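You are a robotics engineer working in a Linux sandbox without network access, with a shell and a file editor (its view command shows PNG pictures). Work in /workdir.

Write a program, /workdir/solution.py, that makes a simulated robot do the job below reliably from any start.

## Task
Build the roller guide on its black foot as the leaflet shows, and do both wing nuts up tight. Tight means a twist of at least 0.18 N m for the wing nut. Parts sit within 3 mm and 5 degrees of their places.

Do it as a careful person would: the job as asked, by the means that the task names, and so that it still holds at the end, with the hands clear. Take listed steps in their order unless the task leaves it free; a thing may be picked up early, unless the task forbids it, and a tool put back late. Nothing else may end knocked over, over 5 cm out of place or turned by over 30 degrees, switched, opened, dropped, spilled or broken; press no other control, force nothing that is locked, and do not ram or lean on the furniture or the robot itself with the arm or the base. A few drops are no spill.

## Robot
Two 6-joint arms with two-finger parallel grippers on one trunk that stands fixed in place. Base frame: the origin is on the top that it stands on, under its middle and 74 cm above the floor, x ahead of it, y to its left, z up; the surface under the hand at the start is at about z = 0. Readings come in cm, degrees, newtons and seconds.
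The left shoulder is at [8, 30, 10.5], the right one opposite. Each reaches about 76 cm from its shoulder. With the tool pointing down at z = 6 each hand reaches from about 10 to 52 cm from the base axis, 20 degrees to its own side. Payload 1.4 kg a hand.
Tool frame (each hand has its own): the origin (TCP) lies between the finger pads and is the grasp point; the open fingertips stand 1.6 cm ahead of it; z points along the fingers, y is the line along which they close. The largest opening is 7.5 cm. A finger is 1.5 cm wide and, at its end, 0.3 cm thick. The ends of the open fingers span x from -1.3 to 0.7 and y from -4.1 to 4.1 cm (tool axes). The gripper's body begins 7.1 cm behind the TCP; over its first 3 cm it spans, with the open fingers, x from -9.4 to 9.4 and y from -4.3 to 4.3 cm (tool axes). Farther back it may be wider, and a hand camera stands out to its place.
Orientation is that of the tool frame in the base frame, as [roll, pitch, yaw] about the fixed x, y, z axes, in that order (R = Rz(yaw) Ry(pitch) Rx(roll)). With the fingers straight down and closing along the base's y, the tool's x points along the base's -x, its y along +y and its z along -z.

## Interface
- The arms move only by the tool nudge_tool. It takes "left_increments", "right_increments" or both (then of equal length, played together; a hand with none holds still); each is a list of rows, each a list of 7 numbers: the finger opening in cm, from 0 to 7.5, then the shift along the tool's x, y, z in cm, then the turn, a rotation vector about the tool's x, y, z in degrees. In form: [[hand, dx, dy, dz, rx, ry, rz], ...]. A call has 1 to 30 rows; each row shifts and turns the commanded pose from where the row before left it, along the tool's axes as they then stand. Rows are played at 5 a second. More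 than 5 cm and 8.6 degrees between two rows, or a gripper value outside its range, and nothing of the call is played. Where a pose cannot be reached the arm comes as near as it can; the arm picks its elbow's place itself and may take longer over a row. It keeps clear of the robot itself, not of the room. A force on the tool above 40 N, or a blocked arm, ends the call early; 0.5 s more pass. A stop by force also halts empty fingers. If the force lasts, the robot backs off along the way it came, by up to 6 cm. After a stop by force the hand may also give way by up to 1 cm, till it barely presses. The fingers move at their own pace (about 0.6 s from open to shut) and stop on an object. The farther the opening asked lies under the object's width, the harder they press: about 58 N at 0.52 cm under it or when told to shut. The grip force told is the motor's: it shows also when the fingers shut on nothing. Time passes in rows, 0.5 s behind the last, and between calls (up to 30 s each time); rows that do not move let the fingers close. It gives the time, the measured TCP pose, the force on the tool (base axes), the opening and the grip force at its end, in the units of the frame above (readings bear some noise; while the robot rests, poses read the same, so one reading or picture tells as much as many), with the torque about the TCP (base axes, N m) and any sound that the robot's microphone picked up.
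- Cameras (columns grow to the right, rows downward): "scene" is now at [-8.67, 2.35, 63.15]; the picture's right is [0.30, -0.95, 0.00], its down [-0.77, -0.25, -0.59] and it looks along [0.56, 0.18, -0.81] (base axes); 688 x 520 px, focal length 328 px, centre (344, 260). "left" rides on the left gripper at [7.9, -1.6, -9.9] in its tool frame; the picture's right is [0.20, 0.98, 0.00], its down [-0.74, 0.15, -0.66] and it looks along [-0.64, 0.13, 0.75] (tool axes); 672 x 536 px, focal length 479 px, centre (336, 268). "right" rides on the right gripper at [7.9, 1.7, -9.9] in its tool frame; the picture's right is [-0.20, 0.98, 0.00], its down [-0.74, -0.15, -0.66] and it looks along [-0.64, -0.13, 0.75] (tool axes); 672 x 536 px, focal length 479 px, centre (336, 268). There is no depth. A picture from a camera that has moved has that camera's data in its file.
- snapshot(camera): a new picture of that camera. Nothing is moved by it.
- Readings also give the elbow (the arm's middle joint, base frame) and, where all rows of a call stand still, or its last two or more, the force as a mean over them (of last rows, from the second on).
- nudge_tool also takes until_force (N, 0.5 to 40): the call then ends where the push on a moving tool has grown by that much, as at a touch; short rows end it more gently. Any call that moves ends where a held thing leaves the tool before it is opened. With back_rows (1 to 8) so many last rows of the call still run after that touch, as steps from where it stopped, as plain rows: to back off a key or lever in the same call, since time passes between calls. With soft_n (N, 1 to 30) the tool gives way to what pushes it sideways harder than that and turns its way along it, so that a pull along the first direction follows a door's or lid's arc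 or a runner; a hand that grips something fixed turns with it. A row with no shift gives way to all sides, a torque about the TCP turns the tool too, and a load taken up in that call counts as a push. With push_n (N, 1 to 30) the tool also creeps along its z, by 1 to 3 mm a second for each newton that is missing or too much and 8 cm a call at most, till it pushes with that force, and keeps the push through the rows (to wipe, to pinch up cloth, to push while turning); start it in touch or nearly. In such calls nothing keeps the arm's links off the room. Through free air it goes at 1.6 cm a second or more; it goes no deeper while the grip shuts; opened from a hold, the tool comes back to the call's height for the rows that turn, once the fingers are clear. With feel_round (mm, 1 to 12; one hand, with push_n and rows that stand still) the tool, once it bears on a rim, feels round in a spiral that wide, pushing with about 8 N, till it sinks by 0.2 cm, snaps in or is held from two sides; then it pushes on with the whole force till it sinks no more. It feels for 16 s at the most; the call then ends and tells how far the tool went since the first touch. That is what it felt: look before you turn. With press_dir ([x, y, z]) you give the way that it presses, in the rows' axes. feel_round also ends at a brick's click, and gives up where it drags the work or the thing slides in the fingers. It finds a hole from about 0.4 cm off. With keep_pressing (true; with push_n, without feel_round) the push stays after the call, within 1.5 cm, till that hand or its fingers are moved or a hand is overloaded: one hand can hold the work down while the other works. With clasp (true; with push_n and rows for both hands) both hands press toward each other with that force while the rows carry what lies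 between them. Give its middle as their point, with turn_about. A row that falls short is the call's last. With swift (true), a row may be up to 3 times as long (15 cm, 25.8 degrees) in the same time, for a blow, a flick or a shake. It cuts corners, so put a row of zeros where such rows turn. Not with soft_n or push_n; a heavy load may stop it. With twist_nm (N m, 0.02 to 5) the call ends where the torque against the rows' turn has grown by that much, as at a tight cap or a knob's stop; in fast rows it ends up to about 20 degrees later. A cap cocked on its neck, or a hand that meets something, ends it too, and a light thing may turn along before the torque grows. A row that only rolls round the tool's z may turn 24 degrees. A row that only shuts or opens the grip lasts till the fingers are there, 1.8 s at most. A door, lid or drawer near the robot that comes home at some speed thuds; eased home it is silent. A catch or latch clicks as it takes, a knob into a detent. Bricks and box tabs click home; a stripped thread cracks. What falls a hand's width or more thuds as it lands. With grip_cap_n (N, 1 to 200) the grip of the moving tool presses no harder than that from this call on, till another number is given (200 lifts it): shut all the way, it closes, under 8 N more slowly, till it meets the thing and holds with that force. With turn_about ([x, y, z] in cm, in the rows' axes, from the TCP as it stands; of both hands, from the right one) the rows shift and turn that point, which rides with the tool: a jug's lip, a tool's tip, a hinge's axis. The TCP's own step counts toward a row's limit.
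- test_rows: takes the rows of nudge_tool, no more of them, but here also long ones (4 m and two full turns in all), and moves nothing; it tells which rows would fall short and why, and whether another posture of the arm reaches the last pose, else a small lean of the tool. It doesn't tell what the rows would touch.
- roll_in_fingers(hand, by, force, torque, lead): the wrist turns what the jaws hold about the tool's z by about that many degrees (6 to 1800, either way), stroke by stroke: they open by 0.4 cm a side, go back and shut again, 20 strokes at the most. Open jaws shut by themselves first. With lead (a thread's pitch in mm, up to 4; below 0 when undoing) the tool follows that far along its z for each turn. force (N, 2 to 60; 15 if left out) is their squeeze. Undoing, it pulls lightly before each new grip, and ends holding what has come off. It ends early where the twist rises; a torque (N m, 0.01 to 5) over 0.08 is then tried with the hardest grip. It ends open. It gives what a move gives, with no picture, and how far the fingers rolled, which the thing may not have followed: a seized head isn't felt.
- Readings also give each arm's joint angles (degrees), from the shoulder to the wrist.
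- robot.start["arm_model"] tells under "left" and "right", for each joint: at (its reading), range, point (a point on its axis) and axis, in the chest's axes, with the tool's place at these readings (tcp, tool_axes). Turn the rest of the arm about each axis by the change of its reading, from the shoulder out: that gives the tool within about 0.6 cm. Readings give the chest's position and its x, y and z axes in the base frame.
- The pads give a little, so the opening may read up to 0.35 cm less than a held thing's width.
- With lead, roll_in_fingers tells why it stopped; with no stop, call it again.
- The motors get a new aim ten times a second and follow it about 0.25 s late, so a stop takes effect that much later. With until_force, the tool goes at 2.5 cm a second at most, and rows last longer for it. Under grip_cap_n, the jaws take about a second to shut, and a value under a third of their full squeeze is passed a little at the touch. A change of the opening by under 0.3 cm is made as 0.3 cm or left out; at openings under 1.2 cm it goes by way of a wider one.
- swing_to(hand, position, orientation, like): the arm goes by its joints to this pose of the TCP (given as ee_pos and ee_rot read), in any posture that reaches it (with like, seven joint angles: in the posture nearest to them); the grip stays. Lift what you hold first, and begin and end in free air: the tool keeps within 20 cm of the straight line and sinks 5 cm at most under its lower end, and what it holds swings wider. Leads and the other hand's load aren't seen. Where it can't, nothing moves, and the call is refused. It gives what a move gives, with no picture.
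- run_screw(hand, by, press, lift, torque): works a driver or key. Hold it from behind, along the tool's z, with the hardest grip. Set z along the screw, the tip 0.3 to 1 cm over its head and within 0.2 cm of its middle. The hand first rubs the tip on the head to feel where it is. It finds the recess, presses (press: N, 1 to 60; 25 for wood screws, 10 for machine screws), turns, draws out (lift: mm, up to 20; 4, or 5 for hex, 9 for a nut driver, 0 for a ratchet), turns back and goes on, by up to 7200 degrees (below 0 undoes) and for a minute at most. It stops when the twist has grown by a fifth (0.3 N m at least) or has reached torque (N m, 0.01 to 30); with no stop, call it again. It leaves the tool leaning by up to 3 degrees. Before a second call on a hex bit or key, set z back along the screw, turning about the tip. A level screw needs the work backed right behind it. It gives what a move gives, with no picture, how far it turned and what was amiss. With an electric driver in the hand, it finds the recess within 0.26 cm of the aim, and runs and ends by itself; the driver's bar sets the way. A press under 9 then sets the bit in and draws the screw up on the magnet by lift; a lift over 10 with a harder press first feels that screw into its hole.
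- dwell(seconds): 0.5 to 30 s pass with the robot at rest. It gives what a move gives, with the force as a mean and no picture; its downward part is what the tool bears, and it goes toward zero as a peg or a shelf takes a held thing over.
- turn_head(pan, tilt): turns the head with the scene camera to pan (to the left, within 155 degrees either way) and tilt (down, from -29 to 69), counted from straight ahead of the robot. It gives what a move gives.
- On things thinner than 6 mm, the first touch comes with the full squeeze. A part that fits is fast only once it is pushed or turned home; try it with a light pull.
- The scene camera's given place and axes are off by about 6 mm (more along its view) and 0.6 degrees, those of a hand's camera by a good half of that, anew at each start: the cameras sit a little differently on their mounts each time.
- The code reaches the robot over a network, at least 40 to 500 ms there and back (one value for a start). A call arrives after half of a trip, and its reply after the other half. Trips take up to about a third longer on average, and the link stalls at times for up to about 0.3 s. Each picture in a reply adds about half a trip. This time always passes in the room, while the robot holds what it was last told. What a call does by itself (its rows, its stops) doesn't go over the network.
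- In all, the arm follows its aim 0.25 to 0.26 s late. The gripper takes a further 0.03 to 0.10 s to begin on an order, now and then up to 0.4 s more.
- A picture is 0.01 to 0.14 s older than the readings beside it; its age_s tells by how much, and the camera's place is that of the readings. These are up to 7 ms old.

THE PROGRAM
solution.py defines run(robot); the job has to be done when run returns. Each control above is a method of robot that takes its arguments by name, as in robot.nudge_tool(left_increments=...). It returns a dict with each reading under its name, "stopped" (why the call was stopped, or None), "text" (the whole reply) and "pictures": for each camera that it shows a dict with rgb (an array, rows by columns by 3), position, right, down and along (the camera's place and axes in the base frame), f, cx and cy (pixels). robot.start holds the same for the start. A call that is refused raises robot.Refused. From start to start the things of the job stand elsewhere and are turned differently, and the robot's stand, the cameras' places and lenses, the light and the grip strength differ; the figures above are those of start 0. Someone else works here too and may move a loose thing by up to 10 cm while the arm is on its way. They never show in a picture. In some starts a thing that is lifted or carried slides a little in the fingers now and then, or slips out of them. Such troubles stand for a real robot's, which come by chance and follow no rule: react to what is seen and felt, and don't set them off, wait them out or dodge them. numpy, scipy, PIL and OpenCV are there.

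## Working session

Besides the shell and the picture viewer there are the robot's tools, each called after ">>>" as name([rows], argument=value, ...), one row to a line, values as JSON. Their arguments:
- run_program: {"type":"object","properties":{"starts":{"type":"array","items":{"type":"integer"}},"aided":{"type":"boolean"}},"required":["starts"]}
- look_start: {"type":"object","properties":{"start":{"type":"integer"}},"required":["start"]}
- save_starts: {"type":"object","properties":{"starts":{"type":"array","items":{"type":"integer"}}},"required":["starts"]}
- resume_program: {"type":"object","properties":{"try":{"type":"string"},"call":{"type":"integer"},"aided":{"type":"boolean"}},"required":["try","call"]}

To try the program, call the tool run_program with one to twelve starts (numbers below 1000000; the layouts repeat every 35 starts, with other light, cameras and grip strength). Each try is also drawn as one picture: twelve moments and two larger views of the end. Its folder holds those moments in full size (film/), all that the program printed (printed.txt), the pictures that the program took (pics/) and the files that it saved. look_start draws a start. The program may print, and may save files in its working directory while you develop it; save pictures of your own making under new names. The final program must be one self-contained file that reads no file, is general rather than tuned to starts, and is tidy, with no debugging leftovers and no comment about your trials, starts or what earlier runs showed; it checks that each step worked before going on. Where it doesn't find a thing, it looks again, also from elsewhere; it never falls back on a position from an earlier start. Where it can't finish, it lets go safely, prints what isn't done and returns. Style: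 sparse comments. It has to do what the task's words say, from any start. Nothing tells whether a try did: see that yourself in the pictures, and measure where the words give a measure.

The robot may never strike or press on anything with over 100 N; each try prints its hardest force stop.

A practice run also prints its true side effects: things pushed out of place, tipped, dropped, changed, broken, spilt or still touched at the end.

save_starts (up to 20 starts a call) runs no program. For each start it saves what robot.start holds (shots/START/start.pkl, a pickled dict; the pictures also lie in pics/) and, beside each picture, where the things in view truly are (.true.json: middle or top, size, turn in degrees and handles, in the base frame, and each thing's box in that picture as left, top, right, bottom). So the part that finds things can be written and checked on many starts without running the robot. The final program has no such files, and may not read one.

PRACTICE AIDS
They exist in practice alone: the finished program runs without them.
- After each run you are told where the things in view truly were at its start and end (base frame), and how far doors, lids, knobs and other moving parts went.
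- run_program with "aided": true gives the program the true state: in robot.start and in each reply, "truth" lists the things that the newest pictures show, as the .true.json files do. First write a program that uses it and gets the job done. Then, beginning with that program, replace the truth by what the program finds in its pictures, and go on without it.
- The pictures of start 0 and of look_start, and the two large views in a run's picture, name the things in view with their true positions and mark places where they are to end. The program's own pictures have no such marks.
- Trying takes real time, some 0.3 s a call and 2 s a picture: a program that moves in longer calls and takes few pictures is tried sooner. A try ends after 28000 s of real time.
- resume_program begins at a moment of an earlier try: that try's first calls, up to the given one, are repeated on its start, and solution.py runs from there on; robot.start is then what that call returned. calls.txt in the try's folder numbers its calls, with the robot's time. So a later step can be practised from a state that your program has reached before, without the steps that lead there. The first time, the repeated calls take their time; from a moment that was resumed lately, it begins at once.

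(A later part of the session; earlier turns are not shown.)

```bash
cd /workdir; cat dev/src/e_motion.py dev/src/f_view.py dev/src/g_space.py
```

```text
class Arm(Kinematics):
    """Moves one arm, keeping track of its measured joints (q) and its commanded ones (aim)."""

    def __init__(self, robot, name, belief):
        super().__init__(robot.start, name, belief)
        self.robot, self.grip = robot, OPEN
        self.load = self.aim = self.commanded = self.twin = None
        self.q = self.joints(self.read_pose(robot.start))
        self.note(robot.start)

    def note(self, reply):
        before, self.q = self.q, self.joints(self.read_pose(reply))
        self.belief.fade(self.lash, np.exp(-np.abs(self.q - before) / (3 * DEG)), BACKLASH)
        self.opening = reply[self.name + "_width"]
        self.force = np.array(reply.get(self.name + "_mean force", reply[self.name + "_contact_force"]))
        self.torque = np.array(reply[self.name + "_wrist_torque"])
        self.angles = reply[self.name + "_joint angles"]
        short = next((key for key in reply if "out of reach" in key), None)
        self.stopped = reply["stopped"] or short
        self.shyness = min(self.shyness + 0.3 * bool(short), 1.4)
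        if self.stopped and self.twin:
            self.twin.aim = None

    def pose(self, state=None):
        return self.true(self.q, state)

    def regain(self):
        """Command the present pose by name, as a stop of either arm leaves the command unknown. False if refused."""
        self.aim, self.commanded = self.q, self.nominal(self.q)
        turned = Rotation.from_matrix(self.commanded[:3, :3]).as_euler("xyz", degrees=True)
        try:
            self.note(self.robot.swing_to(hand=self.name, position=self.commanded[:3, 3].tolist(),
                                          orientation=turned.tolist(), like=list(self.angles)))
        except self.robot.Refused:
            return False
        return not self.stopped

    def relax(self):
        """Command the present posture, so that the arm pushes on nothing."""
        self.play([self.q])

    def play(self, aims, grip=None):
        """Play a row for each aim, and more where a step is too long. False if it was stopped."""
        known = self.aim is not None or self.regain()
        self.grip = self.grip if grip is None else grip
        steps = [self.aim]
        for aim in aims:
            step = gap(self.nominal(aim), self.nominal(steps[-1]))
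            count = int(max(norm(step[:3]) / 4.6, norm(step[3:]) / (8.2 * DEG))) + 1
            steps += list(np.linspace(steps[-1], aim, count + 1)[1:])
        rows, units = [], np.repeat([1, DEG], 3)
        for pose in self.nominal(np.array(steps[1:])):
            # The robot takes two decimals; what is rounded off goes into the next row.
            rows.append(np.r_[self.grip, gap(pose, self.commanded) / units].round(2))
            self.commanded = self.commanded @ small(rows[-1][1:] * units)
        self.aim = None
        for chunk in np.array_split(rows, (len(rows) + 29) // 30):
            self.note(self.robot.nudge_tool(**{self.name + "_increments": chunk.tolist()}))
            if self.stopped:
                return False
        self.aim = steps[-1] if known else None
        return True

    def parked(self):
        return abs(self.q[0]) > PARKED[0] - 5 * DEG

    def set_grip(self, grip):
        return self.play([self.q if self.aim is None else self.aim], grip)

    def lead(self, path):
        """The aims that make the joints run along a path in spite of their friction."""
        earlier = np.vstack([self.q] * 3 + [path])[:len(path)]
        return path + FRICTION_LAG * np.tanh((path - earlier) / (0.2 * DEG))

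    def paced(self, path, pace):
        """A path cut into rows of at most so many cm, easing in and out."""
        path = np.vstack([self.q, path])
        steps = gap(self.nominal(path[1:]), self.nominal(path[:-1]))
        rows = np.max([norm(steps[:, :3]) / pace, norm(steps[:, 3:]) / (7 * DEG),
                       np.abs(np.diff(path[:, 1:3], axis=0)).max(1) / (5 * DEG)], 0)
        times = np.r_[0, np.cumsum(rows + 1e-9)]
        speeds = np.ones(int(times[-1]) + 3)
        speeds[[0, -2, -1]] = 0.5, 0.6, 0.25
        marks = np.cumsum(speeds) / speeds.sum() * times[-1]
        return np.stack([np.interp(marks, times, joint) for joint in path.T], 1)

    def follow(self, path, pace, grip=None):
        """Go along a path and come to rest."""
        aims = self.lead(self.paced(path, pace))
        return self.play([*aims, aims[-1], aims[-1]], grip)

    def line(self, *poses):
        """The joint path that takes the tool straight from pose to pose."""
        points = []
        for a, b in zip((self.pose(), *poses), poses):
            points.append(a @ small(np.outer(np.linspace(0, 1, 9)[1:], gap(b, a))))
        return self.reach(np.concatenate(points))

    def edge_to(self, q, ways=np.array([1, 1, 1, -1, 1, 1])):
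        """Bring joints to their places with a run-up, each its own way, so that their lag is known."""
        run_up, lead = ways * DEG, ways * FRICTION_LAG
        return self.play([q - run_up - lead] * 2 + [q - share * run_up + lead for share in (0.6, 0.3, 0.1, 0, 0)])

    def aim_at(self, points, goals, tolerance):
        """Work the wrist till the shoulder alone would bring points of the tool down on their goals. False if in vain."""
        used = slice(3, 5 if len(points) == 1 else 6)
        for attempt in range(9):
            places, rates = self.rates(self.lowered(self.q, points, goals[0, 2]), points)
            both = np.concatenate([rates, (goals - places)[..., None]], -1)
            both = (both - both[:, :, 1:2] * both[:, 2:] / both[:, 2:, 1:2])[:, :2]
            rates, miss = both[..., :6], both[..., 6]
            say('   aim', miss.ravel() * 10)
            if norm(miss).max() < tolerance * (1 + attempt ** 2 / 32):
                return True
            step = np.zeros(6)
            step[used] = np.linalg.lstsq(np.vstack(rates)[:, used], miss.ravel(), rcond=None)[0]
            step[np.abs(step) * np.linalg.norm(rates, axis=1).max(0) < 0.6 * tolerance] = 0
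            self.edge_to(self.q + step.clip(-4 * DEG, 4 * DEG), np.sign(step))
        self.aim = None
        return False

    def pushing(self, path, point, force):
        """How far the aims must lie beyond a path for a point of the tool to push with a force."""
        places = apply(self.true(path[:, None] + np.vstack([np.zeros(6), 1e-4 * np.eye(6)])), point[None])[..., 0, :]
        return ((places[:, 1:] - places[:, :1]) @ force[..., None])[..., 0] / 1e-4 / STIFFNESS

    def stir(self, q, point, sideways):
        """Press a point of the tool lightly down while a sideways force goes round once."""
        forces = np.vstack([circle(sideways, 0, sides=8)[np.arange(10) % 8], np.zeros((2, 3))]) - 3 * Z
        self.play(q + FRICTION_LAG * np.eye(6)[1] + self.pushing(q[None], point, forces))


# ---------------------------------------------------------------- seeing

TINTS = {"foot": "black", "axle": "grey", "washer": "gold", "bush": "orange", "roller": "orange",
         "spacer": "grey", "rail": "grey", "nut": "grey", "stand": "blue", "board": "blue", "tray": "blue",
         "jaws": "black", "leaflet": "grey"}
GUESSED, SURE = 0.01, 3.0
PLATE = box((-9.6, 1.0), (-6.8, 6.8), (-9.3, -6.6))


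class View(Picture):
    """A hand camera's picture, with the arm's posture."""

    def __init__(self, reply, arm):
        super().__init__(reply["pictures"][arm.name])
        self.arm, self.q, self.opening = arm, arm.q, arm.opening

    def camera(self, state=None):
        return self.arm.true(self.q, state) @ self.arm.camera_mount(state)

    def relative(self, body):
        """The body's pose in the camera's frame, as a function of the state."""
        if body.holder is self.arm:
            return lambda state: inverse(self.arm.camera_mount(state)) @ body.local(state)
        return lambda state: inverse(self.camera(state)) @ body.pose(state)

    def jaw(self, side, state=None):
        return inverse(self.arm.camera_mount(state)) @ frame(side * self.opening / 2 * Y)

    def gripper(self):
        """The gripper's solids, each with the camera's pose in its frame."""
        return [(PLATE, self.arm.camera_mount())] + [(solid, inverse(self.jaw(side)))
                                                     for side in FINGERS for solid in FINGERS[side]]

    def screens(self, body, bodies):
        """The solids that may hide a body."""
        if body.kind == "jaws":
            return []
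        screens, state = self.gripper(), self.arm.belief.mean
        middle = apply(self.relative(body)(state), body.shape.middle[None])[0]
        to_camera = inverse(self.camera())
        for other in bodies:
            if other is not body and other.trust > GUESSED:
                pose = self.relative(other)(state) if other.holder is self.arm else to_camera @ other.pose()
                centre = apply(pose, other.shape.middle[None])[0]
                nearest = middle * np.clip(centre @ middle / (middle @ middle), 0, 1)
                if norm(centre - nearest) < body.shape.radius + other.shape.radius:
                    screens += [(solid, inverse(pose)) for solid in other.shape.solids]
        return screens

    def measure(self, body, bodies, drift=np.zeros(6)):
        """The best fit of a body around its expected pose, from which it may have drifted."""
        expected, cov = body.belief.spread(self.relative(body))
        cov = cov + body.noise(drift)
        screens = self.screens(body, bodies)
        outline = Outline(self, body.shape, expected, [])
        guesses = [expected]
        if outline.length > 30:
            J = outline.offsets(expected @ small(1e-4 * np.eye(6))).T / 1e-4
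            if np.average(((J @ cov) * J).sum(1), weights=outline.weights) > 2.0 ** 2:
                guesses += self.candidates(body, expected, cov)
        fits = [Fit(self, body.shape, expected, cov, screens, guess, self.tint(TINTS[body.kind])) for guess in guesses]
        return max(fits, key=lambda fit: fit.score * min(1, fit.length / 150) - 0.004 * fit.surprise ** 2)

    def candidates(self, body, expected, cov):
        rng, tint = np.random.default_rng(0), self.tint(TINTS[body.kind])
        yaws, count = [0.0], 4000
        if cov[5, 5] > (25 * DEG) ** 2:
            yaws, count = np.arange(-90, 90, 15) * DEG, 1500
            narrow = np.diag([1, 1, 1, 1, 1, 6 * DEG / np.sqrt(cov[5, 5])])
            cov = narrow @ cov @ narrow
        found = []
        for yaw in yaws:
            back = np.kron(np.eye(2), turn(-yaw * Z))
            found += search(self, body.shape, expected @ hinge(2, yaw), back @ cov @ back.T, tint, rng, count)
        return [pose for _, pose in sorted(found, key=lambda entry: -entry[0])[:4]]


# ---------------------------------------------------------------- room to move

HAND = [box((-10.0, 1.2), (-5.2, 5.2), (-12.5, -6.7)), rod(3.6, -20, -9, -4.45, sides=12)]
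CAMERA = Solid(list(itertools.product((-1.9, 1.9), (-1.9, 1.9), (-3.0, 0.4))))
STALK = box((0, 7.9), (-2.8, 2.8), (-13.5, -10.0))
ARM_BASE = [box((-3.8, 3.8), (-10, 10), (0, 0.5)), rod(4, 0, 10.5, sides=12)]
POLE = [rod(5.5, 0, 0.8, sides=12), Solid(circle(3.3, 0, sides=12), circle(3.3, 50, -16, sides=12))]
TRUNK = POLE[0].skin(1.5)
COLUMN = np.vstack([solid.skin(1.5) for solid in ARM_BASE + [rod(4.5, 10, 40, sides=12)]])
BACKDROP = np.vstack([Solid(leaflet(0), [(18, y, 0) for y in (-21.4, 21.4)]).skin(1.2),
                      np.mgrid[17:18, -80:81:3, 0:52:3].reshape(3, -1).T])
PAD = np.array([0.05, 0, 1.2])
SNUG = 0.8
# The robot keeps balls on the hand (x, y, z, radius) off capsules on itself (two ends, radius).
GUARD_FINGER = np.array([(-0.1, 0.05, 0.5, 1.8), (0.2, 1.85, -5.1, 1.8)])
GUARD_HAND = np.array([(-3.6, -2.3, -4.8, 4.9), (-3.6, 2.3, -4.8, 4.9), (-8.2, -5.3, -6.2, 2.3), (-8.2, 5.3, -6.2, 2.3),
                       (-2.6, 0, -10, 5.3), (-4.6, 0, -8.4, 6.2), (-4.4, 0, -18.4, 4.8)])
GUARD_POLE = [((3, 0, 2.8), (-12.7, 0, 39.3), 1.3), ((-0.6, 0, 0), (-0.6, 0, -1), 5.5)]
GUARD_BASE = [((-0.2, 0, -6.4), (-0.2, 0, 4.3), 4.9), ((0.4, -7.6, -3.4), (0.4, 7.6, -3.4), 3.2)]
GUARD_UPPER_ARM = [((-0.7, 0, -1.4), (-0.1, 0, 1.5), 3.6), ((-0.1, 0, 1.5), (-4.2, 0, 25.7), 3.7)]


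def finger_corners(opening):
    return np.vstack([solid.corners + side * opening / 2 * Y for side in FINGERS for solid in FINGERS[side]]
                     + [(0, side * opening / 2, 1.6) for side in FINGERS])


def hand_corners(arm, opening):
    return np.vstack([finger_corners(opening), apply(arm.nominal_mount, CAMERA.corners)]
                     + [solid.corners for solid in HAND])


def limbs(arm, q):
    """Middles of balls, 5 cm in radius, that cover the upper arm and then the forearm and wrist."""
    chain = arm.chain(q)
    shoulder, elbow, wrist, knuckle = (T[..., None, :3, 3] for T in chain[1:5])
    shares = np.linspace(0, 1, 7)[:, None]
    return np.concatenate([shoulder + shares * (elbow - shoulder), elbow + shares * (wrist - elbow), knuckle,
                           apply(chain[4], -6 * X[None])], -2)


def arm_clouds(arm, q, opening):
    """Clouds of points whose hulls cover an arm from its base plate to its finger tips."""
    tool, balls = arm.true(q), limbs(arm, q)
    ball = 5 * unit(np.array(list(itertools.product((-1, 0, 1), repeat=3))))
    hand = [solid.corners + side * opening / 2 * Y for side in FINGERS for solid in FINGERS[side]]
    hand += [solid.corners for solid in HAND + [STALK]] + [apply(arm.nominal_mount, CAMERA.corners)]
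    return ([solid.corners + arm.base * (1, 1, 0) for solid in ARM_BASE] + [apply(tool, points) for points in hand]
            + [np.vstack([a + ball, b + ball]) for a, b in zip(balls, balls[1:])])


def self_gap(arm, q, opening):
    """For each posture, how far the arm is from where the robot would stop it as too near to itself."""
    def nearest(points, radii, capsules):
        gaps = []
        for a, b, radius in capsules:
            span, off = np.subtract(b, a), points - a
            gaps.append(norm(off - np.clip(off @ span / (span @ span), 0, 1)[..., None] * span) - radius - radii)
        return np.min(gaps, (0, -1))

    chain, camera = arm.chain(q), arm.nominal_mount[:3, 3] * (1.1, 1.2, 1.08)
    fingers = GUARD_FINGER + (0, opening / 2, 0, 0.35 * (1 - opening / OPEN))
    hand = np.vstack([fingers, fingers * (1, -1, 1, 1), GUARD_HAND, np.r_[camera, 2.2]])
    balls = np.concatenate([apply(chain[6], hand[:, :3]), apply(chain[4], np.array([(-7.7, 0, 1.9)]))], -2)
    radii = np.r_[hand[:, 3], 3.3]
    return np.min([nearest(balls, radii, GUARD_POLE), nearest(limbs(arm, q)[..., 7:14, :], 4.5, GUARD_POLE),
                   nearest(balls - arm.base, radii, GUARD_BASE), nearest(balls - arm.base * (1, -1, 1), radii, GUARD_BASE),
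                   nearest(apply(inverse(chain[1]), balls), radii, GUARD_UPPER_ARM)], 0) - arm.shyness


def hand_distance(arm, points, opening):
    """Distance from the hand to points in the tool's frame; the fingers may come nearer than the rest."""
    mirrored = points.copy()
    mirrored[..., 1] = np.abs(points[..., 1]) - opening / 2
    return np.min([solid.distance(mirrored) + 0.65 for solid in FINGERS[1]]
                  + [solid.distance(points) for solid in HAND + [STALK]]
                  + [CAMERA.distance(apply(inverse(arm.nominal_mount), points))], 0)


def clearance(arm, q, opening, obstacles):
    """For each posture, the least gap between the arm and the table, itself or the obstacles' points."""
    tools, balls, corners = arm.true(q), limbs(arm, q)[:, 4:], hand_corners(arm, opening)
    gaps = np.min([apply(tools, corners[corners[:, 2] < -4])[..., 2].min(1), balls[..., 2].min(1) - 6,
                   self_gap(arm, q, opening)], 0)
    tall = KDTree(obstacles[obstacles[:, 2] > 4])
    for k, tool in enumerate(tools):
        points = apply(inverse(tool), obstacles)
        points = points[norm(points - (-2, 0, -9)) < 17]
        gaps[k] = hand_distance(arm, points, opening).min(initial=gaps[k])
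        gaps[k] = min(gaps[k], tall.query(balls[k])[0].min() - 5)
    return gaps


def route(arm, start, goal, opening, obstacles, height=8.0):
    """A joint path to a posture that rises over all that stands on the table."""
    t = np.linspace(0, 1, 41)[1:, None]
    across = np.clip((t - 0.15) / 0.7, 0, 1)
    bump = np.sin(np.pi / 2 * np.clip(np.minimum(t, 1 - t) / 0.25, 0, 1))
    straight = start + (goal - start) * across ** 2 * (3 - 2 * across)
    corners = hand_corners(arm, opening)
    if arm.load:
        corners = np.vstack([corners, apply(arm.load.local(), arm.load.shape.corners)])
    ends = np.array([start, goal])
    places, room = arm.true(ends)[:, :2, 3], clearance(arm, ends, opening, obstacles)
    best, best_margin = straight, -np.inf
    detours = itertools.product((0, 4, 8, 13, 20, 30, 45), (0, 20, 45))
    for lift, fold in sorted(detours, key=lambda detour: detour[0] + 1.2 * detour[1]):
        path = straight + bump * DEG * np.array([0, -lift - 0.8 * fold, fold, -0.5 * fold, 0, 0])
        path = path.clip(np.minimum(arm.low + DEG, ends.min(0)), np.maximum(arm.high - DEG, ends.max(0)))
        tools = arm.true(path)
        away = norm(tools[:, None, :2, 3] - places)
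        wrists = apply(inverse(arm.chain(path)[0]) @ arm.chain(path)[4], np.zeros((1, 3)))[..., 0]
        margin = (apply(tools, corners)[..., 2].min(1) - np.minimum(height, 2.5 * away.min(1))).min()
        margin -= 99 * (wrists.min() < 5)
        if margin > best_margin:
            wanted = np.minimum(1.5, (room - 0.3 + 0.2 * away).min(1))
            margin = min(margin, (clearance(arm, path[::2], opening, obstacles) - wanted[::2]).min())
        if margin > best_margin:
            best, best_margin = path, margin
        if margin >= 0:
            break
    return best, best_margin
```

```bash
cd /workdir; cat dev/src/h_spot.py dev/src/i_plan.py
```

```text
# ---------------------------------------------------------------- finding things

HOLDERS = ("stand", "board", "tray")
ROUND = ("axle", "washer", "bush", "roller", "spacer")
NESTS = {"stand": ("axle", [(x, 0, 0.4) for x in STAND_HOLES]),
         "board": ("washer", [(x, -3, 1.7) for x in BOARD_PEGS]),
         "tray": ("spacer", [(x, 0, 0.8) for x in TRAY_PEGS])}
DECKS = {"foot": FOOT_TOP, "stand": 2.2, "board": 0.8, "tray": 0.8}
Sighting = namedtuple("Sighting", "merit kind pose")


def postures(kind):
    """The ways a thing can rest, each as (pose, the yaws worth trying)."""
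    radius, _, length = SHAPES[kind].corners.max(0)
    lying = frame((-length / 2, 0, radius)) @ hinge(1, np.pi / 2)
    half = np.arange(0, 180, 12) * DEG
    if kind == "nut":
        return [(np.eye(4), half), (frame((0, 0.85, 0.68)) @ hinge(0, 100 * DEG), np.r_[half, half + np.pi])]
    if kind == "axle":
        return [(lying, half)]
    if kind in ROUND:
        return [(np.eye(4), np.zeros(1))] + [(lying, half)] * (kind != "washer")
    return [(np.eye(4), np.arange(0, 180, 6) * DEG)]


def clouds(kind, pose):
    return [apply(pose, solid.corners) for solid in SHAPES[kind].solids]


def over(thing, pose, point):
    """Whether a point lies above the foot or a holder."""
    return np.all(np.abs(apply(inverse(pose), point[None])[0, :2]) < SHAPES[thing].corners.max(0)[:2])


def find_leaflet(picture):
    """The likeliest pose of the leaflet in a scene picture, and its merit."""
    red, blue, light = np.moveaxis(picture.colour - picture.wood, -1, 0)
    woody = ((np.abs(red) < 0.06) & (np.abs(blue) < 0.06) & (light > -0.5)).astype(np.float32)
    edges = (np.hypot(*(norm(slope) for slope in picture.slopes)) > 5 * picture.faint).astype(np.float32)
    printed = np.minimum(cv2.GaussianBlur(edges, (0, 0), 2.5) / 0.4, 1) * (1 - woody)

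    def on_sheet(across, heights):
        return np.array([(0.58 * z, y, z) for y in across for z in heights])

    across, heights = np.linspace(-19, 19, 9), np.linspace(2, 24.5, 7)
    cues = ((on_sheet(across, heights), printed, 2), (on_sheet((-24.5, 24.5), heights), printed, -1),
            (on_sheet(across, [0.9]), woody, -1), (on_sheet(across, [0]) - 1.5 * X, woody, 1))
    tries = np.mgrid[20:90:2.5, -60:61:3, -70:71:7].reshape(3, -1).T
    for step in (1, 0.3, 0):
        poses = inverse(picture.pose) @ frame(tries * (1, 1, 0)) @ hinge(2, tries[:, 2] * DEG)
        merits = sum(weight * sample(image, picture.project(apply(poses, points))).mean(1)
                     for points, image, weight in cues)
        best = tries[merits.argmax()]
        tries = best + step * np.mgrid[-3:3:9j, -3:3:9j, -7:7:9j].reshape(3, -1).T
    return merits.max(), standing(*best[:2], 0, best[2] * DEG)


def locate_leaflet(pictures):
    """The leaflet's pose from the picture that shows it best, drawn to its edges."""
    (_, pose), picture = max(((find_leaflet(picture), picture) for picture in pictures), key=lambda entry: entry[0][0])
    shape, cov = SHAPES["leaflet"], np.diag(slack(2.5, 0.3, 1.0, 4) ** 2)
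    expected = inverse(picture.pose) @ pose
    guesses = search(picture, shape, expected, cov, np.ones(picture.size[::-1], np.float32), np.random.default_rng(0))
    fit = max((Fit(picture, shape, expected, cov, [], guess) for _, guess in guesses + [(0, expected)]),
              key=lambda fit: fit.score)
    pose = picture.pose @ fit.pose if fit.score > 0.5 else pose
    return standing(*pose[:2, 3], 0, heading(pose))


def swollen(mask, cells):
    disc = cv2.getStructuringElement(cv2.MORPH_ELLIPSE, (2 * cells + 1,) * 2)
    return cv2.dilate(mask.astype(np.uint8), disc) > 0


class TopView:
    """A picture laid onto the table's plane, in which things are spotted by their silhouettes."""

    CELL = 0.15

    def __init__(self, picture, camera, low, high, screens=()):
        self.eye, self.low = camera[:3, 3], np.asarray(low, float)
        cells = np.dstack(np.meshgrid(*(np.arange(a, b, self.CELL) for a, b in zip(low, high)), [0.0]))
        seen = apply(inverse(camera), cells)
        pixels = picture.project(seen)
        self.shown = picture.inside(pixels, 0) & (seen[..., 2] > 2)
        for solid, to_solid in screens:
            self.shown[self.shown] = ~solid.hides(apply(to_solid, seen[self.shown]), to_solid[:3, 3], 0.25)
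        colour = sample(picture.colour - picture.wood.astype(np.float32), pixels)
        change = colour
        for scale in ((0.08, 0.08, 0.5), (0.05, 0.06, 0.2)):
            woody = (norm(change / scale) < 1) & self.shown
            weight = woody[..., None].astype(np.float32)
            sums = cv2.blur(np.dstack([colour * weight, weight]), (45, 45))
            change = colour - sums[..., :3] / (sums[..., 3:] + 0.02)
        red, blue, light = np.moveaxis(change, -1, 0)
        self.odd = (norm(change / (0.06, 0.07, 0.22)) > 1) | ~self.shown
        self.blue = blue - red > 0.48
        self.orange = (red > 0.15) & (red > -0.55 * blue)
        self.gold = (blue < -0.14) & ~self.orange
        self.black = (light < -0.55) & (blue > 0.05) & ~swollen(self.blue, 2)
        self.grey = self.odd & ~swollen(self.blue | self.orange | self.gold, 2)
        self.white = self.odd & (light > -0.05) & ~self.gold
        self.ground, self.dim = ~self.odd | self.blue, light < -0.8

    def cells(self, points):
        reach = self.eye[2] / np.maximum(self.eye[2] - points[..., 2:], 3)
        return ((self.eye + (points - self.eye) * reach)[..., :2] - self.low) / self.CELL

    def paint(self, canvas, clouds, corner=0, grow=0):
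        """Draw the silhouettes of clouds of points."""
        for points in clouds:
            hull = cv2.convexHull((16 * (self.cells(points) - corner)).astype(np.int32))
            cv2.fillConvexPoly(canvas, hull, 1, shift=4)
            if grow:
                cv2.polylines(canvas, [hull], True, 1, int(2 * grow / self.CELL), shift=4)
        return canvas

    def silhouette(self, clouds, grow=0):
        return self.paint(np.zeros(self.shown.shape, np.uint8), clouds, grow=grow) > 0

    def hide(self, clouds, grow):
        self.shown &= ~self.silhouette(clouds, grow)

    def hide_robot(self, clouds, grow):
        """Leave out a part of the robot; what is orange there belongs to a thing close by."""
        robot = self.silhouette(clouds, grow)
        self.shown &= ~robot | self.orange
        self.ground |= robot & swollen(self.orange, 11)

    def place(self, cell, height):
        """The point at a height that is seen in front of a cell."""
        return self.eye + (np.r_[self.low + self.CELL * cell, 0] - self.eye) * (1 - height / self.eye[2])

    def matches(self, kind, mask, cell, scope, decks):
        """For each way a thing may rest near a cell, how much of a mask it explains, and the sighting."""
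        shape = SHAPES[kind]
        rim = int(max(0.6, 0.25 * shape.radius) / self.CELL)
        for rest, yaws in postures(kind):
            middle = apply(rest, shape.middle[None])[0, 2]
            deck = max([DECKS[thing] for thing, pose in decks
                        if over(thing, pose, self.place(cell, DECKS[thing] + middle))], default=0)
            spot = frame(self.place(cell, deck + middle) - middle * Z)
            half = int(norm(self.cells(apply(spot @ rest, shape.corners)) - cell).max() * 1.15) + rim
            size = (2 * (half + scope) + 1,) * 2
            shown, filled = (cv2.getRectSubPix(np.pad(image, 1).view(np.uint8), size, (cell + 1).tolist(), None, cv2.CV_32F)
                             for image in (self.shown, mask & self.shown))
            for yaw in yaws:
                pose = spot @ hinge(2, yaw) @ rest
                stamp = self.paint(np.zeros((2 * half + 1,) * 2, np.float32), clouds(kind, pose), cell - half)
                hits, area, near = (cv2.matchTemplate(image, pattern, cv2.TM_CCORR) for image, pattern in
                                    ((filled, stamp), (shown, stamp), (filled, np.float32(swollen(stamp, rim)))))
                merits = hits / (np.maximum(area, 0.5 * area + 0.4 * stamp.sum()) + near - hits)
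                _, merit, _, best = cv2.minMaxLoc(merits)
                shift = self.place(cell + best - scope, deck + middle) - self.place(cell, deck + middle)
                merit -= 0.07 * (lean(rest) > 1)
                yield merit ** 2 * hits[best[::-1]], Sighting(merit, kind, frame(shift) @ pose)

    def spot(self, kinds, seeds, mask, areas, least, decks=()):
        """Things that fill the mask around those blobs of seeds whose area lies in a range."""
        _, labels, stats, _ = cv2.connectedComponentsWithStats((seeds & self.shown).view(np.uint8))
        sizes = stats[:, 4] * self.CELL ** 2
        found = []
        for label in np.flatnonzero((sizes > areas[0]) & (sizes < areas[1])):
            blob = (labels == label) & seeds
            around = swollen(blob, 11) & ~swollen(blob, 5)
            if self.ground[around].mean() < 0.55 or blob[[0, -1]].any() or blob[:, [0, -1]].any():
                continue
            while (blob & self.shown).sum() * self.CELL ** 2 > areas[0]:
                cells = np.argwhere(blob & self.shown)[:, ::-1]
                cell, scope = cells.mean(0).round(), int(0.3 * np.ptp(cells, axis=0).max()) + 8
                matches = [match for kind in kinds for match in self.matches(kind, mask, cell, scope, decks)]
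                _, best = max(matches, key=lambda match: match[0])
                covered = self.silhouette(clouds(best.kind, best.pose), 0.45)
                if best.merit < least or not (covered & blob & self.shown).any():
                    break
                found.append(best)
                blob &= ~covered
                if best.kind not in DECKS:
                    self.shown &= ~covered
        return found

    def big_things(self):
        """The foot and the holders."""
        laden = swollen(self.blue | self.gold | self.orange, 2)
        found = self.spot(["foot"], self.black, self.odd & ~self.blue, (30, 400), 0.6)
        found += self.spot(HOLDERS, self.blue, laden, (20, 500), 0.5)
        for k, (merit, kind, pose) in enumerate(found):
            if kind == "board":
                pose = max(pose, pose @ hinge(2, np.pi), key=lambda T: self.gold[self.silhouette(
                    [apply(T @ frame(nest), SHAPES["washer"].corners) for nest in NESTS[kind][1]])].sum())
                found[k] = Sighting(merit, kind, pose)
        return found

    def parts(self, decks, close=False):
        """The parts on the table and on the decks, each given as (kind, pose). Steel on a deck shows only from close."""
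        found = []
        for thing, pose in decks:
            if thing == "foot" and close:
                cells = self.silhouette(clouds(thing, pose), 0.3)
                self.ground |= cells
                self.grey &= ~(cells & swollen(self.dim, 1))
                self.hide(clouds(thing, pose)[1:] + [apply(pose, circle(0.75, FOOT_TOP, x)) for x in SOCKETS], 0.15)
            kind, nests = NESTS.get(thing, (None, ()))
            for nest in nests:
                cloud = clouds(kind, pose @ frame(nest))
                cells = self.silhouette(cloud) & self.shown
                filling = self.gold if kind == "washer" else self.odd & ~self.blue
                merit = filling[cells].sum() / (cells.sum() + 20)
                if merit > (0.3 if thing == "tray" else 0.15):
                    found.append(Sighting(merit, kind, pose @ frame(nest)))
                    self.hide(cloud, 0.45)
        turned = ~swollen(~swollen(self.orange | self.white, 4), 3)
        found += self.spot(["roller", "bush"], self.orange, turned, (0.8, 40), 0.4, decks)
        found += self.spot(["washer"], self.gold, self.gold, (2, 20), 0.45, decks)
        for thing, pose in decks if not close else ():
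            self.hide(clouds(thing, pose), 0.75)
        found += self.spot(["rail"], self.grey, self.grey, (20, 150), 0.55)
        return found + self.spot(["spacer", "nut", "axle"], self.grey, self.grey, (1.1, 25), 0.45, decks)
# ---------------------------------------------------------------- choosing grasps

# A seat's heights: the top of its pin, the narrow mouth, where the part is let go and where it rests.
Seat = namedtuple("Seat", "kind x top mouth release rest")
SEATS = ([Seat("axle", x, FOOT_TOP, FOOT_TOP, 0.45, 0.4) for x in SOCKETS]
         + [Seat("washer", x, 5.8, 5.8, 4.4, 1.6) for x in SOCKETS]
         + [Seat("bush", x, 5.8, 5.8, 4.0, 1.9) for x in SOCKETS]
         + [Seat("roller", x, 5.8, 4.7, 3.4, 1.9) for x in SOCKETS]
         + [Seat("spacer", x, STUD_TOP, STUD_TOP, 5.0, 1.6) for x in STUDS]
         + [Seat("rail", 0.0, STUD_TOP, STUD_TOP, 4.8, 4.8)]
         + [Seat("nut", x, STUD_TOP, STUD_TOP, 6.1, 6.0) for x in STUDS])
# For each part: how high on it the pads lie, how much higher for a leaning hand, and its width there.
GRIPS = {"axle": (3.7, 1.0, 0.8), "washer": (-0.2, 0, 2.4), "bush": (1.3, 0.9, 1.4), "roller": (1.0, 0.9, 3.2),
         "spacer": (1.6, 1.0, 1.3), "rail": (0.9, 0, 3.0), "nut": (0.55, 0, 1.3)}
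# How much wider than a part the fingers open, and what that costs.
PLAYS = ((1.6, 0), (0.8, 2), (OPEN, 4))
OVER_PINS, NUT_OPENING = 7.6, 5.0
PRESS, TWIST = 20.0, 0.55
SPINS = np.arange(0, 360, 15) * DEG
TILTS = np.r_[-65:45:5, 45:66:2.5] * DEG
STROKE_TILTS = np.array([0, 6, -6, 12, -12]) * DEG
Transfer = namedtuple("Transfer", "cost arm flip grasp width opening goal relay")
Stroke = namedtuple("Stroke", "ease tilt low high")


def upright(pose):
    return lean(pose) < 45 * DEG


def flips(kind, pose):
    """The frames in which a part looks alike; a lying tube can be stood on either end."""
    if kind not in ROUND or upright(pose):
        return [np.eye(4)]
    return [np.eye(4), frame(SHAPES[kind].corners[:, 2].max() * Z) @ hinge(0, np.pi)]


def at_rest(kind, pose):
    """The pose in which a part settles that is let go just over the table."""
    rest, axis = (np.eye(4), 0) if upright(pose) else (postures(kind)[-1][0], 2)
    settled = hinge(2, np.arctan2(*pose[1::-1, axis]) - np.arctan2(*rest[1::-1, axis])) @ rest
    middle = SHAPES[kind].middle[None]
    return frame((apply(pose, middle) - apply(settled, middle))[0] * (1, 1, 0)) @ settled


def flat_washer(kind, pose):
    """Whether a part is so thin and lies so that the finger tips must touch what it lies on."""
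    return kind == "washer" and pose[2, 3] < FOOT_TOP + 0.05


def grasps(kind, pose, tilt, along):
    """Tool poses in a part's frame that pinch it with level jaws and tilted fingers; and the width."""
    height, higher, width = GRIPS[kind]
    spins = SPINS if kind in ROUND else np.array([0, np.pi])
    if not upright(pose):
        spins = np.arctan2(-pose[2:3, 1], -pose[2:3, 0]) + np.pi * (tilt > 0)
        tilt += np.pi / 2 - np.pi * (tilt > 0)
        if kind == "nut":
            height, width = 1.3, 3.2
    height += higher * np.clip(abs(tilt) / (15 * DEG) - 2.3, 0, 1.1)
    tools = pose @ frame((along, 0, height)) @ pointing(spins, tilt) @ frame(-PAD)
    floor = apply(pose, SHAPES[kind].corners)[:, 2].min() + 0.13
    if kind == "washer":
        floor = floor - 0.15 if flat_washer(kind, pose) else 0
    lift = (floor - apply(tools, finger_corners(width))[..., 2].min(1)).clip(0)
    return inverse(pose) @ raised(tools, lift)[lift < 0.7], width


def above(tools, height):
    """Tool poses higher up, and drawn back the more, the more they lean."""
    return frame(height * (Z - 0.25 * tools[..., :3, 2] * (1, 1, 0))) @ tools


def awkwardness(arm, q):
    """A cost for postures that twist the wrist or lie near the end of a joint's range."""
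    room = arm.room(q)
    costs = (q[..., 4] / (60 * DEG)) ** 2 + (q[..., 5] / (120 * DEG)) ** 2 + (2 - room / (6 * DEG)).clip(0) ** 2
    return np.where(room > 2.5 * DEG, costs, np.inf)


def cheapest(arm, stages, opening, obstacles, doubt=0.0, bound=np.inf):
    """Of several ways, each a row of tool poses from low to high, the index and cost of the best.

    Doubt shuffles them.
    """
    best = None
    if stages.size:
        q = arm.reach(stages)
        costs = awkwardness(arm, q).max(1) + doubt * np.random.default_rng(int(100 * doubt)).random(len(q))
        for k in np.argsort(costs):
            if costs[k] >= bound:
                break
            space = clearance(arm, q[k], opening, obstacles).min()
            cost = costs[k] + 1.5 * max(2.2 - space, 0) ** 2 + 10 * max(SNUG - space, 0)
            if space > -0.3 - 0.15 * doubt and cost < bound:
                best, bound = k, cost
    return best, bound


def seat_poses(foot, seat):
    """The poses in which a part may be let go at its seat."""
    return foot @ standing(seat.x, 0, seat.release) @ hinge(2, SPINS[::12] if seat.kind == "rail" else SPINS)


def putting(goals, grasp):
    """For each goal, the tool's poses at it, part way up and clear of the pins."""
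    heights = np.outer(np.maximum(OVER_PINS - goals[:, 2, 3], 2.5), (0, 0.4, 1))
    return raised((goals @ grasp)[:, None], heights)


def turning(arm, foot, x, height, yaws, tilt):
    """The postures that hold a nut at a height on a stud, with the hand at some yaws."""
    place = apply(foot, np.array([(x, 0, height + GRIPS["nut"][0])]))[0]
    return arm.reach(frame(place) @ pointing(yaws, tilt) @ frame(-PAD))


def plan_stroke(arm, foot, x, obstacles, tilts, least):
    """The tilt with which a hand can give the nut on a stud half a turn, and its least and greatest yaw."""
    stud = apply(foot, x * X[None])[0] - arm.base
    bearing = np.arctan2(stud[1], stud[0])
    yaws, best = bearing + np.arange(-130, 131, 5) * DEG, None
    for tilt in tilts if norm(stud[:2]) < 48 else ():
        q, higher = (turning(arm, foot, x, height, yaws, tilt) for height in (6.2, 7.4))
        ease = np.minimum(arm.room(q), arm.room(higher)) / (8 * DEG)
        free = ease > 0
        space = np.minimum(clearance(arm, q[free], NUT_OPENING, obstacles),
                           self_gap(arm, q + arm.pushing(q, PAD, -PRESS * Z), 0)[free])
        ease[free] = np.minimum(ease[free], 0.4 + 2 * (space - SNUG))
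        windows = np.lib.stride_tricks.sliding_window_view(ease, 38).min(1).clip(max=0.8)
        k = np.argmax(windows - 0.02 * np.abs(yaws[:len(windows)] + np.pi / 2 - bearing))
        if windows[k] > (best.ease + 0.1 if best else least):
            spare = np.argmin(np.r_[ease[k:], 0] > min(least, 0.3)) - 1
            best = Stroke(windows[k], tilt, yaws[k], yaws[k + spare])
        if best and best.ease > 0.7:
            break
    return best


def best_transfer(arms, kind, pose, goals, obstacles, doubt=0.0, bound=np.inf):
    """The best way to take a part from a pose to one of its goals, or None.

    Each arm comes with the cost of putting it to work and the tilts that it may use.
    """
    def slant(tilt):
        return abs(tilt) if upright(pose) == upright(goals[0]) else max(abs(tilt), np.pi / 2 - abs(tilt))

    best = None
    options = [(switch + (slant(tilt) / (40 * DEG)) ** 2 + abs(along) / 2 + unusual, arm, tilt, along, play)
               for arm, switch, tilts in arms for tilt in tilts if slant(tilt) < 66 * DEG
               for play, unusual in PLAYS for along in ((0, 2, -2) if kind == "rail" else (0,))]
    options.sort(key=lambda option: option[0])
    for (cost, arm, tilt, along, play), flip in itertools.product(options, flips(kind, pose)):
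        if cost >= bound:
            break
        pinches, width = grasps(kind, pose @ flip, tilt, along)
        tools = pose @ flip @ pinches
        opening = min(width + play, OPEN)
        k, taking = cheapest(arm, np.stack([tools, above(tools, 2), above(tools, 5)], 1), opening,
                             obstacles[arm], doubt, bound - cost)
        if k is not None:
            j, giving = cheapest(arm, putting(goals, pinches[k]), width + 1.4, obstacles[arm], 0, bound - cost - taking)
            if j is not None:
                bound = cost + taking + giving
                best = Transfer(bound, arm, flip, pinches[k], width, opening, goals[j], False)
    return best
```

```bash
cd /workdir; cat dev/src/j_bench.py
```

```text
# ---------------------------------------------------------------- the bench

HEAD_SWEEPS = ([(45, 55), (0, 55), (-45, 55)], [(25, 48), (-20, 48), (70, 62), (-75, 66)])
GOOD = {"nut": 0.5, "leaflet": 0.5}
TRIES = 3
NUDGE, SHOVE = slack(0.25, 0.01, 0.1, 2), slack(1.2, 0.01, 0.1, 8)


def good(body, fit):
    return fit.score > GOOD.get(body.kind, 0.6)


def vague(kind, pose, error):
    """The uncertainty of a thing that is known by its silhouette."""
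    return slack(error, yaw=30 if kind == "nut" else 12 if not upright(pose) else 0 if kind in ROUND else 5)


def merged(sightings):
    """One sighting for each group that shows the same thing, with the merits added up."""
    groups = []
    for sighting in sorted(sightings, key=lambda s: -s.merit):
        reach = 5.0 if sighting.kind in DECKS else 2.4
        group = next((g for g in groups if TINTS[g[0].kind] == TINTS[sighting.kind]
                      and norm(centre(g[0]) - centre(sighting)) < reach), None)
        group.append(sighting) if group else groups.append([sighting])
    for group in groups:
        parties = ([s for s in group if s.kind == leader.kind and upright(s.pose) == upright(leader.pose)]
                   for leader in group)
        party = max(parties, key=lambda members: sum(s.merit ** 3 for s in members))
        shift = np.mean([centre(s) for s in party], 0) - centre(party[0])
        yield Sighting(sum(s.merit for s in party), party[0].kind, frame(shift * (1, 1, 0)) @ party[0].pose)


def centre(sighting):
    return apply(sighting.pose, SHAPES[sighting.kind].middle[None])[0]


class Bench:
    """The things on the table as far as they are known, and the ways of looking at them."""

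    def __init__(self, robot):
        self.robot, self.belief = robot, Belief()
        self.arms = left, right = [Arm(robot, name, self.belief) for name in ("left", "right")]
        left.twin, right.twin = right, left
        self.bodies, self.built, self.calibrated = [], [], []
        self.foot = self.leaflet = None
        self.surveys = 0
        for arm in self.arms:
            jaws = self.add("jaws", np.eye(4), slack(0.02, 0.02, 0.1, 0.1), arm)
            view = View(robot.start, arm)
            fit = view.measure(jaws, [])
            if fit.score > 0.3:
                self.belief.update(view.relative(jaws), fit)
            self.forget(jaws)

    def add(self, kind, pose, sigmas, holder=None, trust=0.0):
        self.bodies.append(Body(self.belief, kind, pose, sigmas, holder, trust))
        return self.bodies[-1]

    def forget(self, body):
        for child in [other for other in self.bodies if other.holder is body]:
            self.forget(child)
        if body in self.bodies:
            self.bodies.remove(body)
            self.belief.spare.append(body.part)

    def loose(self):
        """The holders and the parts that are neither built in nor held."""
        kept = [self.foot, self.leaflet] + self.built + [arm.load for arm in self.arms]
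        return [body for body in self.bodies if body not in kept]

    def obstacles(self, mover, *ignored):
        """Points on the things and on the other arm; with no mover, on all of the robot's stand."""
        points = [apply(body.pose(), BACKDROP if body is self.leaflet else body.shape.skin)
                  for body in self.bodies if body not in ignored and body.holder not in self.arms]
        points += [COLUMN + arm.base * (1, 1, 0) for arm in self.arms if arm is not mover]
        return np.vstack(points + [TRUNK] * (mover is None))

    # ------------------------------------------------------------ moving

    def travel(self, arm, goal, grip=None):
        """Go to a posture, over the things on the table."""
        opening, obstacles = grip or arm.opening, self.obstacles(arm)
        path, margin = route(arm, arm.q, goal, opening, obstacles)
        if margin < -0.3:
            ends = [np.r_[q[0], HIGH[1:]] for q in (arm.q, goal)]
            legs = [route(arm, a, b, opening, obstacles) for a, b in zip([arm.q] + ends, ends + [goal])]
            if min(leg[1] for leg in legs) > margin:
                path, margin = np.vstack([leg[0] for leg in legs]), min(leg[1] for leg in legs)
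        if margin < -0.3:
            say('route margin', margin)
        self.move(arm, path, 3.5, grip=grip)

    def move(self, arm, path, pace, grip=None):
        if not arm.follow(path, pace, grip):
            raise Setback(f"the {arm.name} arm was stopped: {arm.stopped}")

    def rise(self, arm, height, pace=1.5):
        """Lift the hand, swerving where it cannot go straight up."""
        def merit(path, most, penalty=0.0):
            fits = arm.room(path).min() > min(arm.room(arm.q), 2 * DEG) - DEG and path[:, 2].min() > 30 * DEG
            return min(self_gap(arm, path, arm.opening).min(), most) - penalty - 9 * (not fits)

        start = arm.pose()
        out = unit((start[:3, 3] - arm.base) * (1, 1, 0))
        swung = arm.lowered(arm.q, np.zeros((1, 3)), start[2, 3] + height)
        options = [(min(self_gap(arm, np.linspace(arm.q, swung, 9)[1:], arm.opening).min(), 0.3) - 0.2, swung)]
        for back in (0, 0.25, -0.25, 0.6, -0.6, 1.2):
            path = arm.line(raised(start, min(height, 2.0)), frame(height * (Z - back * out)) @ start)
            options.append((merit(path, 0.3, 0.15 * abs(back)), path))
        for slant in circle(height, height, sides=12):
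            path = arm.line(frame(slant) @ start)
            options.append((merit(path, -0.3), path))
        self.move(arm, max(options, key=lambda option: option[0])[1], pace)

    def park(self, arm):
        parked = PARKED * (np.sign(arm.base[1]), 1, 1, 1, 1, 1)
        if norm(arm.q - parked) > 10 * DEG:
            high = np.r_[arm.q[0], HIGH[1:]]
            rise = route(arm, arm.q, high, arm.opening, self.obstacles(arm))[0] if self.bodies else high
            self.move(arm, np.vstack([rise, np.r_[parked[0], HIGH[1:]], parked]), 4.0)

    # ------------------------------------------------------------ the scene camera

    def survey(self):
        """Find everything anew, with the arms out of the way."""
        for arm in self.arms:
            self.park(arm)
        pictures = []
        for pan, tilt in HEAD_SWEEPS[self.surveys % 2]:
            self.robot.turn_head(pan=pan, tilt=tilt)
            pictures.append(Picture(self.robot.snapshot(camera="scene")["pictures"]["scene"]))
        self.surveys += 1
        if not self.leaflet:
            self.leaflet = self.add("leaflet", locate_leaflet(pictures), slack(1.2, 0.05, 0.5, 2), trust=1)
        for body in self.loose():
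            self.forget(body)
        tops = [self.table_in(picture) for picture in pictures]
        bigs = [[s for s in top.big_things() if self.on_bench(centre(s))] for top in tops]
        decks = {s.kind: s for s in sorted(merged(sum(bigs, [])), key=lambda s: s.merit)}.values()
        for deck in decks:
            self.enter(deck._replace(merit=deck.merit / len(tops)), 1.1)
        if not self.foot:
            raise Lost("the foot was not seen")
        parts = []
        for top, own in zip(tops, bigs):
            own = dict(next((s for s in own if s.kind == deck.kind and norm(centre(s) - centre(deck)) < 4), deck)[1:]
                       for deck in decks)
            foot = nearest_twin(own.get("foot", self.foot.pose()), self.foot.pose())
            top.hide([cloud for body in self.built for cloud in clouds(body.kind, foot @ body.local())], 0.9)
            parts += [s for s in top.parts(own.items()) if self.on_bench(centre(s))]
        for part in sorted(merged(parts), key=lambda s: -s.merit):
            self.enter(part._replace(merit=part.merit / len(tops)), 1.1)
        say('survey', *['%s(%.0f,%.0f)%.1f' % (b.kind[:3], *b.middle()[:2], b.trust) for b in self.bodies])

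    def table_in(self, picture):
        top = TopView(picture, picture.pose, (-25, -70), (88, 85))
        for arm in self.arms:
            top.hide_robot(arm_clouds(arm, arm.q, arm.opening), 1.2)
        top.hide_robot([solid.corners for solid in POLE], 1.5)
        top.hide([apply(self.leaflet.pose(), np.array(leaflet(18)))], 1.0)
        return top

    def on_bench(self, place):
        behind = apply(inverse(self.leaflet.pose()), place[None])[0, 0]
        return -68 < behind < 16 and min(norm(place - arm.base) for arm in self.arms) < 75

    def enter(self, sighting, error):
        """Take a sighting into the list of things."""
        trust, kind, pose = sighting
        if kind == "foot":
            if not self.foot:
                far_end_first = pose if pose[:2, 0] @ (self.arms[0].base - pose[:3, 3])[:2] > 0 else pose @ hinge(2, np.pi)
                self.foot = self.add(kind, far_end_first, slack(error, yaw=4), trust=trust)
            elif not self.foot.trust or norm(centre(sighting) - self.foot.middle()) < 15:
                pose = nearest_twin(pose, self.foot.pose())
                if norm(gap(pose, self.foot.pose()) * (1, 1, 0, 0, 0, 12)) > 3.5:
                    self.foot.reset(pose, slack(1.6, yaw=6))
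            return
        for holder in self.bodies:
            nested, nests = NESTS.get(holder.kind, (None, ()))
            for nest in nests if nested == kind and upright(pose) else ():
                if norm(pose[:3, 3] - apply(holder.pose(), np.array([nest]))[0]) < 2.2 and abs(pose[2, 3] - nest[2]) < 0.1:
                    for twin in [b for b in self.bodies if b.holder is holder and norm(b.local()[:3, 3] - nest) < 1]:
                        self.forget(twin)
                    return self.add(kind, frame(nest), slack(0.1, 0.02, 1.0 if kind == "axle" else 0.2), holder, trust)
        if trust < 0.35 and any(body.trust > trust and norm(apply(body.pose(), body.shape.skin) - centre(sighting)).min()
                                < 1.6 for body in self.loose() if body.kind not in DECKS or pose[2, 3] < 0.75):
            return
        body = self.add(kind, pose, vague(kind, pose, error), trust=trust)
        if kind in NESTS and sum(part.kind == NESTS[kind][0] for part in self.built) < len(NESTS[kind][1]):
            for nest in NESTS[kind][1]:
                self.enter(Sighting(GUESSED, NESTS[kind][0], body.pose() @ frame(nest)), error)
        return body

    # ------------------------------------------------------------ the hand cameras

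    def look(self, arm):
        return View(self.robot.snapshot(camera=arm.name), arm)

    def track(self, view, body, *drifts, wary=False):
        """Learn from a body in a picture; if it fits badly, allow that it has drifted. Gives the fit."""
        fit, drifted = view.measure(body, self.bodies), None
        for rank, drift in enumerate(drifts, 1):
            if fit.score < 0.78 or (wary and rank == 1):
                other = view.measure(body, self.bodies, drift)
                needed = 0.07 * rank + (body.holder is view.arm) * min(0.2 * norm(gap(other.pose, fit.pose)[:3]), 0.1)
                if other.score > max(fit.score + needed, 0.45) and other.length > 0.6 * fit.length:
                    fit, drifted = other, drift
        before = body.local()
        if fit.score > 0.45 and (body.trust >= SURE or good(body, fit)):
            if drifted is not None:
                body.loosen(drifted)
            self.belief.update(view.relative(body), fit)
            body.trust = SURE
        note(body, fit, before, drifted)
        return fit

    def look_round(self, view, part, radius=13.0):
        """Make sure of the things that stand near a part; the large ones come first."""
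        place = part.middle()
        near = [body for body in self.loose() + [self.foot, self.leaflet] if body is not part and (
            body is part.holder or norm(apply(body.pose(), body.shape.skin) - place).min() < radius)]
        doubtful = []
        for body in sorted(near, key=lambda body: (body is not part.holder, -body.shape.radius)):
            if body.kind in DECKS or body.trust < SURE:
                fit = self.track(view, body, *[NUDGE] * (body.kind in DECKS))
                if body.trust < SURE and fit.share > 0.7 and body.kind in GRIPS and not body.holder:
                    doubtful.append(body)
        return doubtful

    def sightings(self, view, place):
        """The loose parts that a hand camera sees around a place."""
        top = TopView(view, view.camera(), place[:2] - 17, place[:2] + 17, view.gripper())
        decks = [(body.kind, body.pose()) for body in self.bodies if body.kind in DECKS]
        top.hide([apply(self.leaflet.pose(), np.array(leaflet(18)))], 1.0)
        top.hide_robot([solid.corners + arm.base * (1, 1, 0) for arm in self.arms for solid in ARM_BASE], 1.0)
        top.hide_robot([POLE[0].corners], 1.0)
        top.hide([cloud for body in self.built for cloud in clouds(body.kind, body.pose())], 0.3)
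        return [s for s in top.parts(decks, close=True) if self.on_bench(centre(s))]

    def twins(self, kind, place):
        """The loose things that may be the same as one seen at a place."""
        return [body for body in self.loose() if TINTS[body.kind] == TINTS[kind] and norm(body.middle() - place) < 2.8]

    def spot(self, view, place):
        """Enter the parts around a place, in exchange for those that were vaguely known. Gives the sure ones."""
        sure = []
        for sighting in self.sightings(view, place):
            twins = self.twins(sighting.kind, centre(sighting))
            if any(twin.trust >= SURE for twin in twins):
                continue
            for twin in twins:
                self.forget(twin)
            body = self.enter(sighting._replace(merit=1 + sighting.merit), 0.7 if view.arm in self.calibrated else 2.5)
            if not body.holder:
                self.reconsider(view, body)
            fit = view.measure(body, self.bodies)
            say('spotted', sighting.kind, centre(sighting), sighting.merit, '%.2f/%d/%.1f' % (fit.score, fit.length, fit.surprise))
            if good(body, fit) and (body.holder or fit.score + sighting.merit > 1.35 and fit.length > 110 and fit.surprise < 2.8):
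                self.track(view, body)
                sure.append(body)
            elif norm(apply(self.foot.pose(), self.foot.shape.skin) - body.middle()).min() < 4 and not twins:
                self.forget(body)
            else:
                body.failures = min([twin.failures for twin in twins], default=TRIES)
        return sure

    def reconsider(self, view, part):
        """A part may stand otherwise than was thought, or on another level; keep what fits the picture best."""
        def rating(fit):
            return fit.score * min(1, fit.length / 120)

        best, place, eye = rating(view.measure(part, self.bodies, SHOVE)), part.middle(), view.camera()[:3, 3]
        if best > 0.88:
            return
        levels = {0} | {DECKS[body.kind] for body in self.bodies if body.kind in DECKS
                        and norm(apply(body.pose(), body.shape.skin) - place).min() < 4}
        poses = [part.pose()] + [standing(*place[:2])] * (not upright(part.pose()) and part.kind != "axle")
        poses += [s.pose for s in self.sightings(view, place) if s.kind == part.kind and norm(centre(s) - place) < 3.5]
        others = [body for body in self.bodies if body is not part]
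        for pose, level in itertools.product(poses, levels):
            middle = apply(pose, part.shape.middle[None])[0]
            rise = level - apply(pose, part.shape.corners)[:, 2].min()
            pose = frame((eye - middle) * rise / (eye - middle)[2]) @ pose
            rival = self.add(part.kind, pose, vague(part.kind, pose, 0.6))
            fit = view.measure(rival, others)
            self.forget(rival)
            say('   rival', level, upright(pose), '%.2f against %.2f' % (rating(fit), best))
            if rating(fit) > max(best + 0.04, 0.6):
                best = rating(fit)
                part.reset(pose, vague(part.kind, pose, 0.6))

    def viewpoints(self, arm, place, count):
        """Postures, unlike one another, from which the hand camera sees a place."""
        bearing = np.arctan2(*(place - arm.base)[1::-1])
        yaw, pitch, distance = np.array(list(itertools.product(
            (0, 45, -45, 80, -80), (10, 0, 25, 40, 55, -15, -30), (24, 20, 29, 36)))).T
        sight = unit(arm.nominal_mount[:3, 2] + 0.3 * Z + 0.1 * X)
        q = arm.reach(frame(place) @ pointing(bearing + yaw * DEG, pitch * DEG)
                      @ frame(-arm.nominal_mount[:3, 3] - np.outer(distance, sight)))
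        free = (arm.room(q) > 4 * DEG) & (apply(arm.true(q), hand_corners(arm, OPEN))[..., 2].min(1) > 8.5)
        space = np.zeros(len(q))
        space[free] = clearance(arm, q[free], OPEN, self.obstacles(arm))
        costs = np.abs(pitch) / 90 + (distance - 24).clip(0) / 12 + (pitch < 0) * 0.5 + 2 * (3.2 - space).clip(0)
        q, costs, chosen = q[space > 1.6], costs[space > 1.6], []
        for _ in range(min(count, len(q))):
            apart = np.min([norm(q - other) for other in chosen], 0) if chosen else -awkwardness(arm, q)
            chosen.append(q[np.argmax(apart - costs - 99 * (apart == 0) * bool(chosen))])
        for _ in range(len(chosen)):
            yield chosen.pop(int(np.argmin(norm(np.array(chosen) - arm.q)) if _ else 0))

    def make_way(self, arm):
        for other in self.arms:
            if other is not arm:
                self.park(other)

    def ready(self, arm, part):
        """Clear the way for an arm; at its first use, learn its errors by looking at a thing from all round."""
        self.make_way(arm)
        if arm not in self.calibrated:
            mark, views = self.foot if norm(self.foot.middle() - arm.base) < 56 else part, []
            for q in self.viewpoints(arm, mark.middle() * (1, 1, 0.5), 7):
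                self.travel(arm, q, OPEN)
                views.append(self.look(arm))
            self.calibrate(arm, mark, views)

    def calibrate(self, arm, mark, views):
        """Fit a thing in all views; while the fits are poor, begin anew with another view."""
        belief, results = self.belief, []
        before = belief.mean, belief.cov, mark.trust
        for first in range(len(views)):
            belief.mean, belief.cov, mark.trust = before[0].copy(), before[1].copy(), before[2]
            scores = []
            for view in views[first:] + views[:first]:
                scores.append(self.track(view, mark, *[SHOVE] * (not scores)).score)
                belief.fade(arm.lash, 0, BACKLASH)
            results.append((np.mean(scores) - GOOD.get(mark.kind, 0.6), (belief.mean, belief.cov, mark.trust)))
            say('calibrated', first, np.mean(scores))
            if results[-1][0] > 0.18:
                break
        margin, best = max(results, key=lambda result: result[0], default=(0, before))
        belief.mean, belief.cov, mark.trust = best if margin > 0 else before
        if margin <= 0:
            raise Lost(f"the {mark.kind} is not where it was seen")
        self.calibrated.append(arm)

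    def distrust(self):
        """Have the errors of the empty-handed arms learnt again."""
        for arm in [arm for arm in self.calibrated if not arm.load]:
            self.belief.loosen(arm.errors, 0.5 * link_errors())
            self.calibrated.remove(arm)
```

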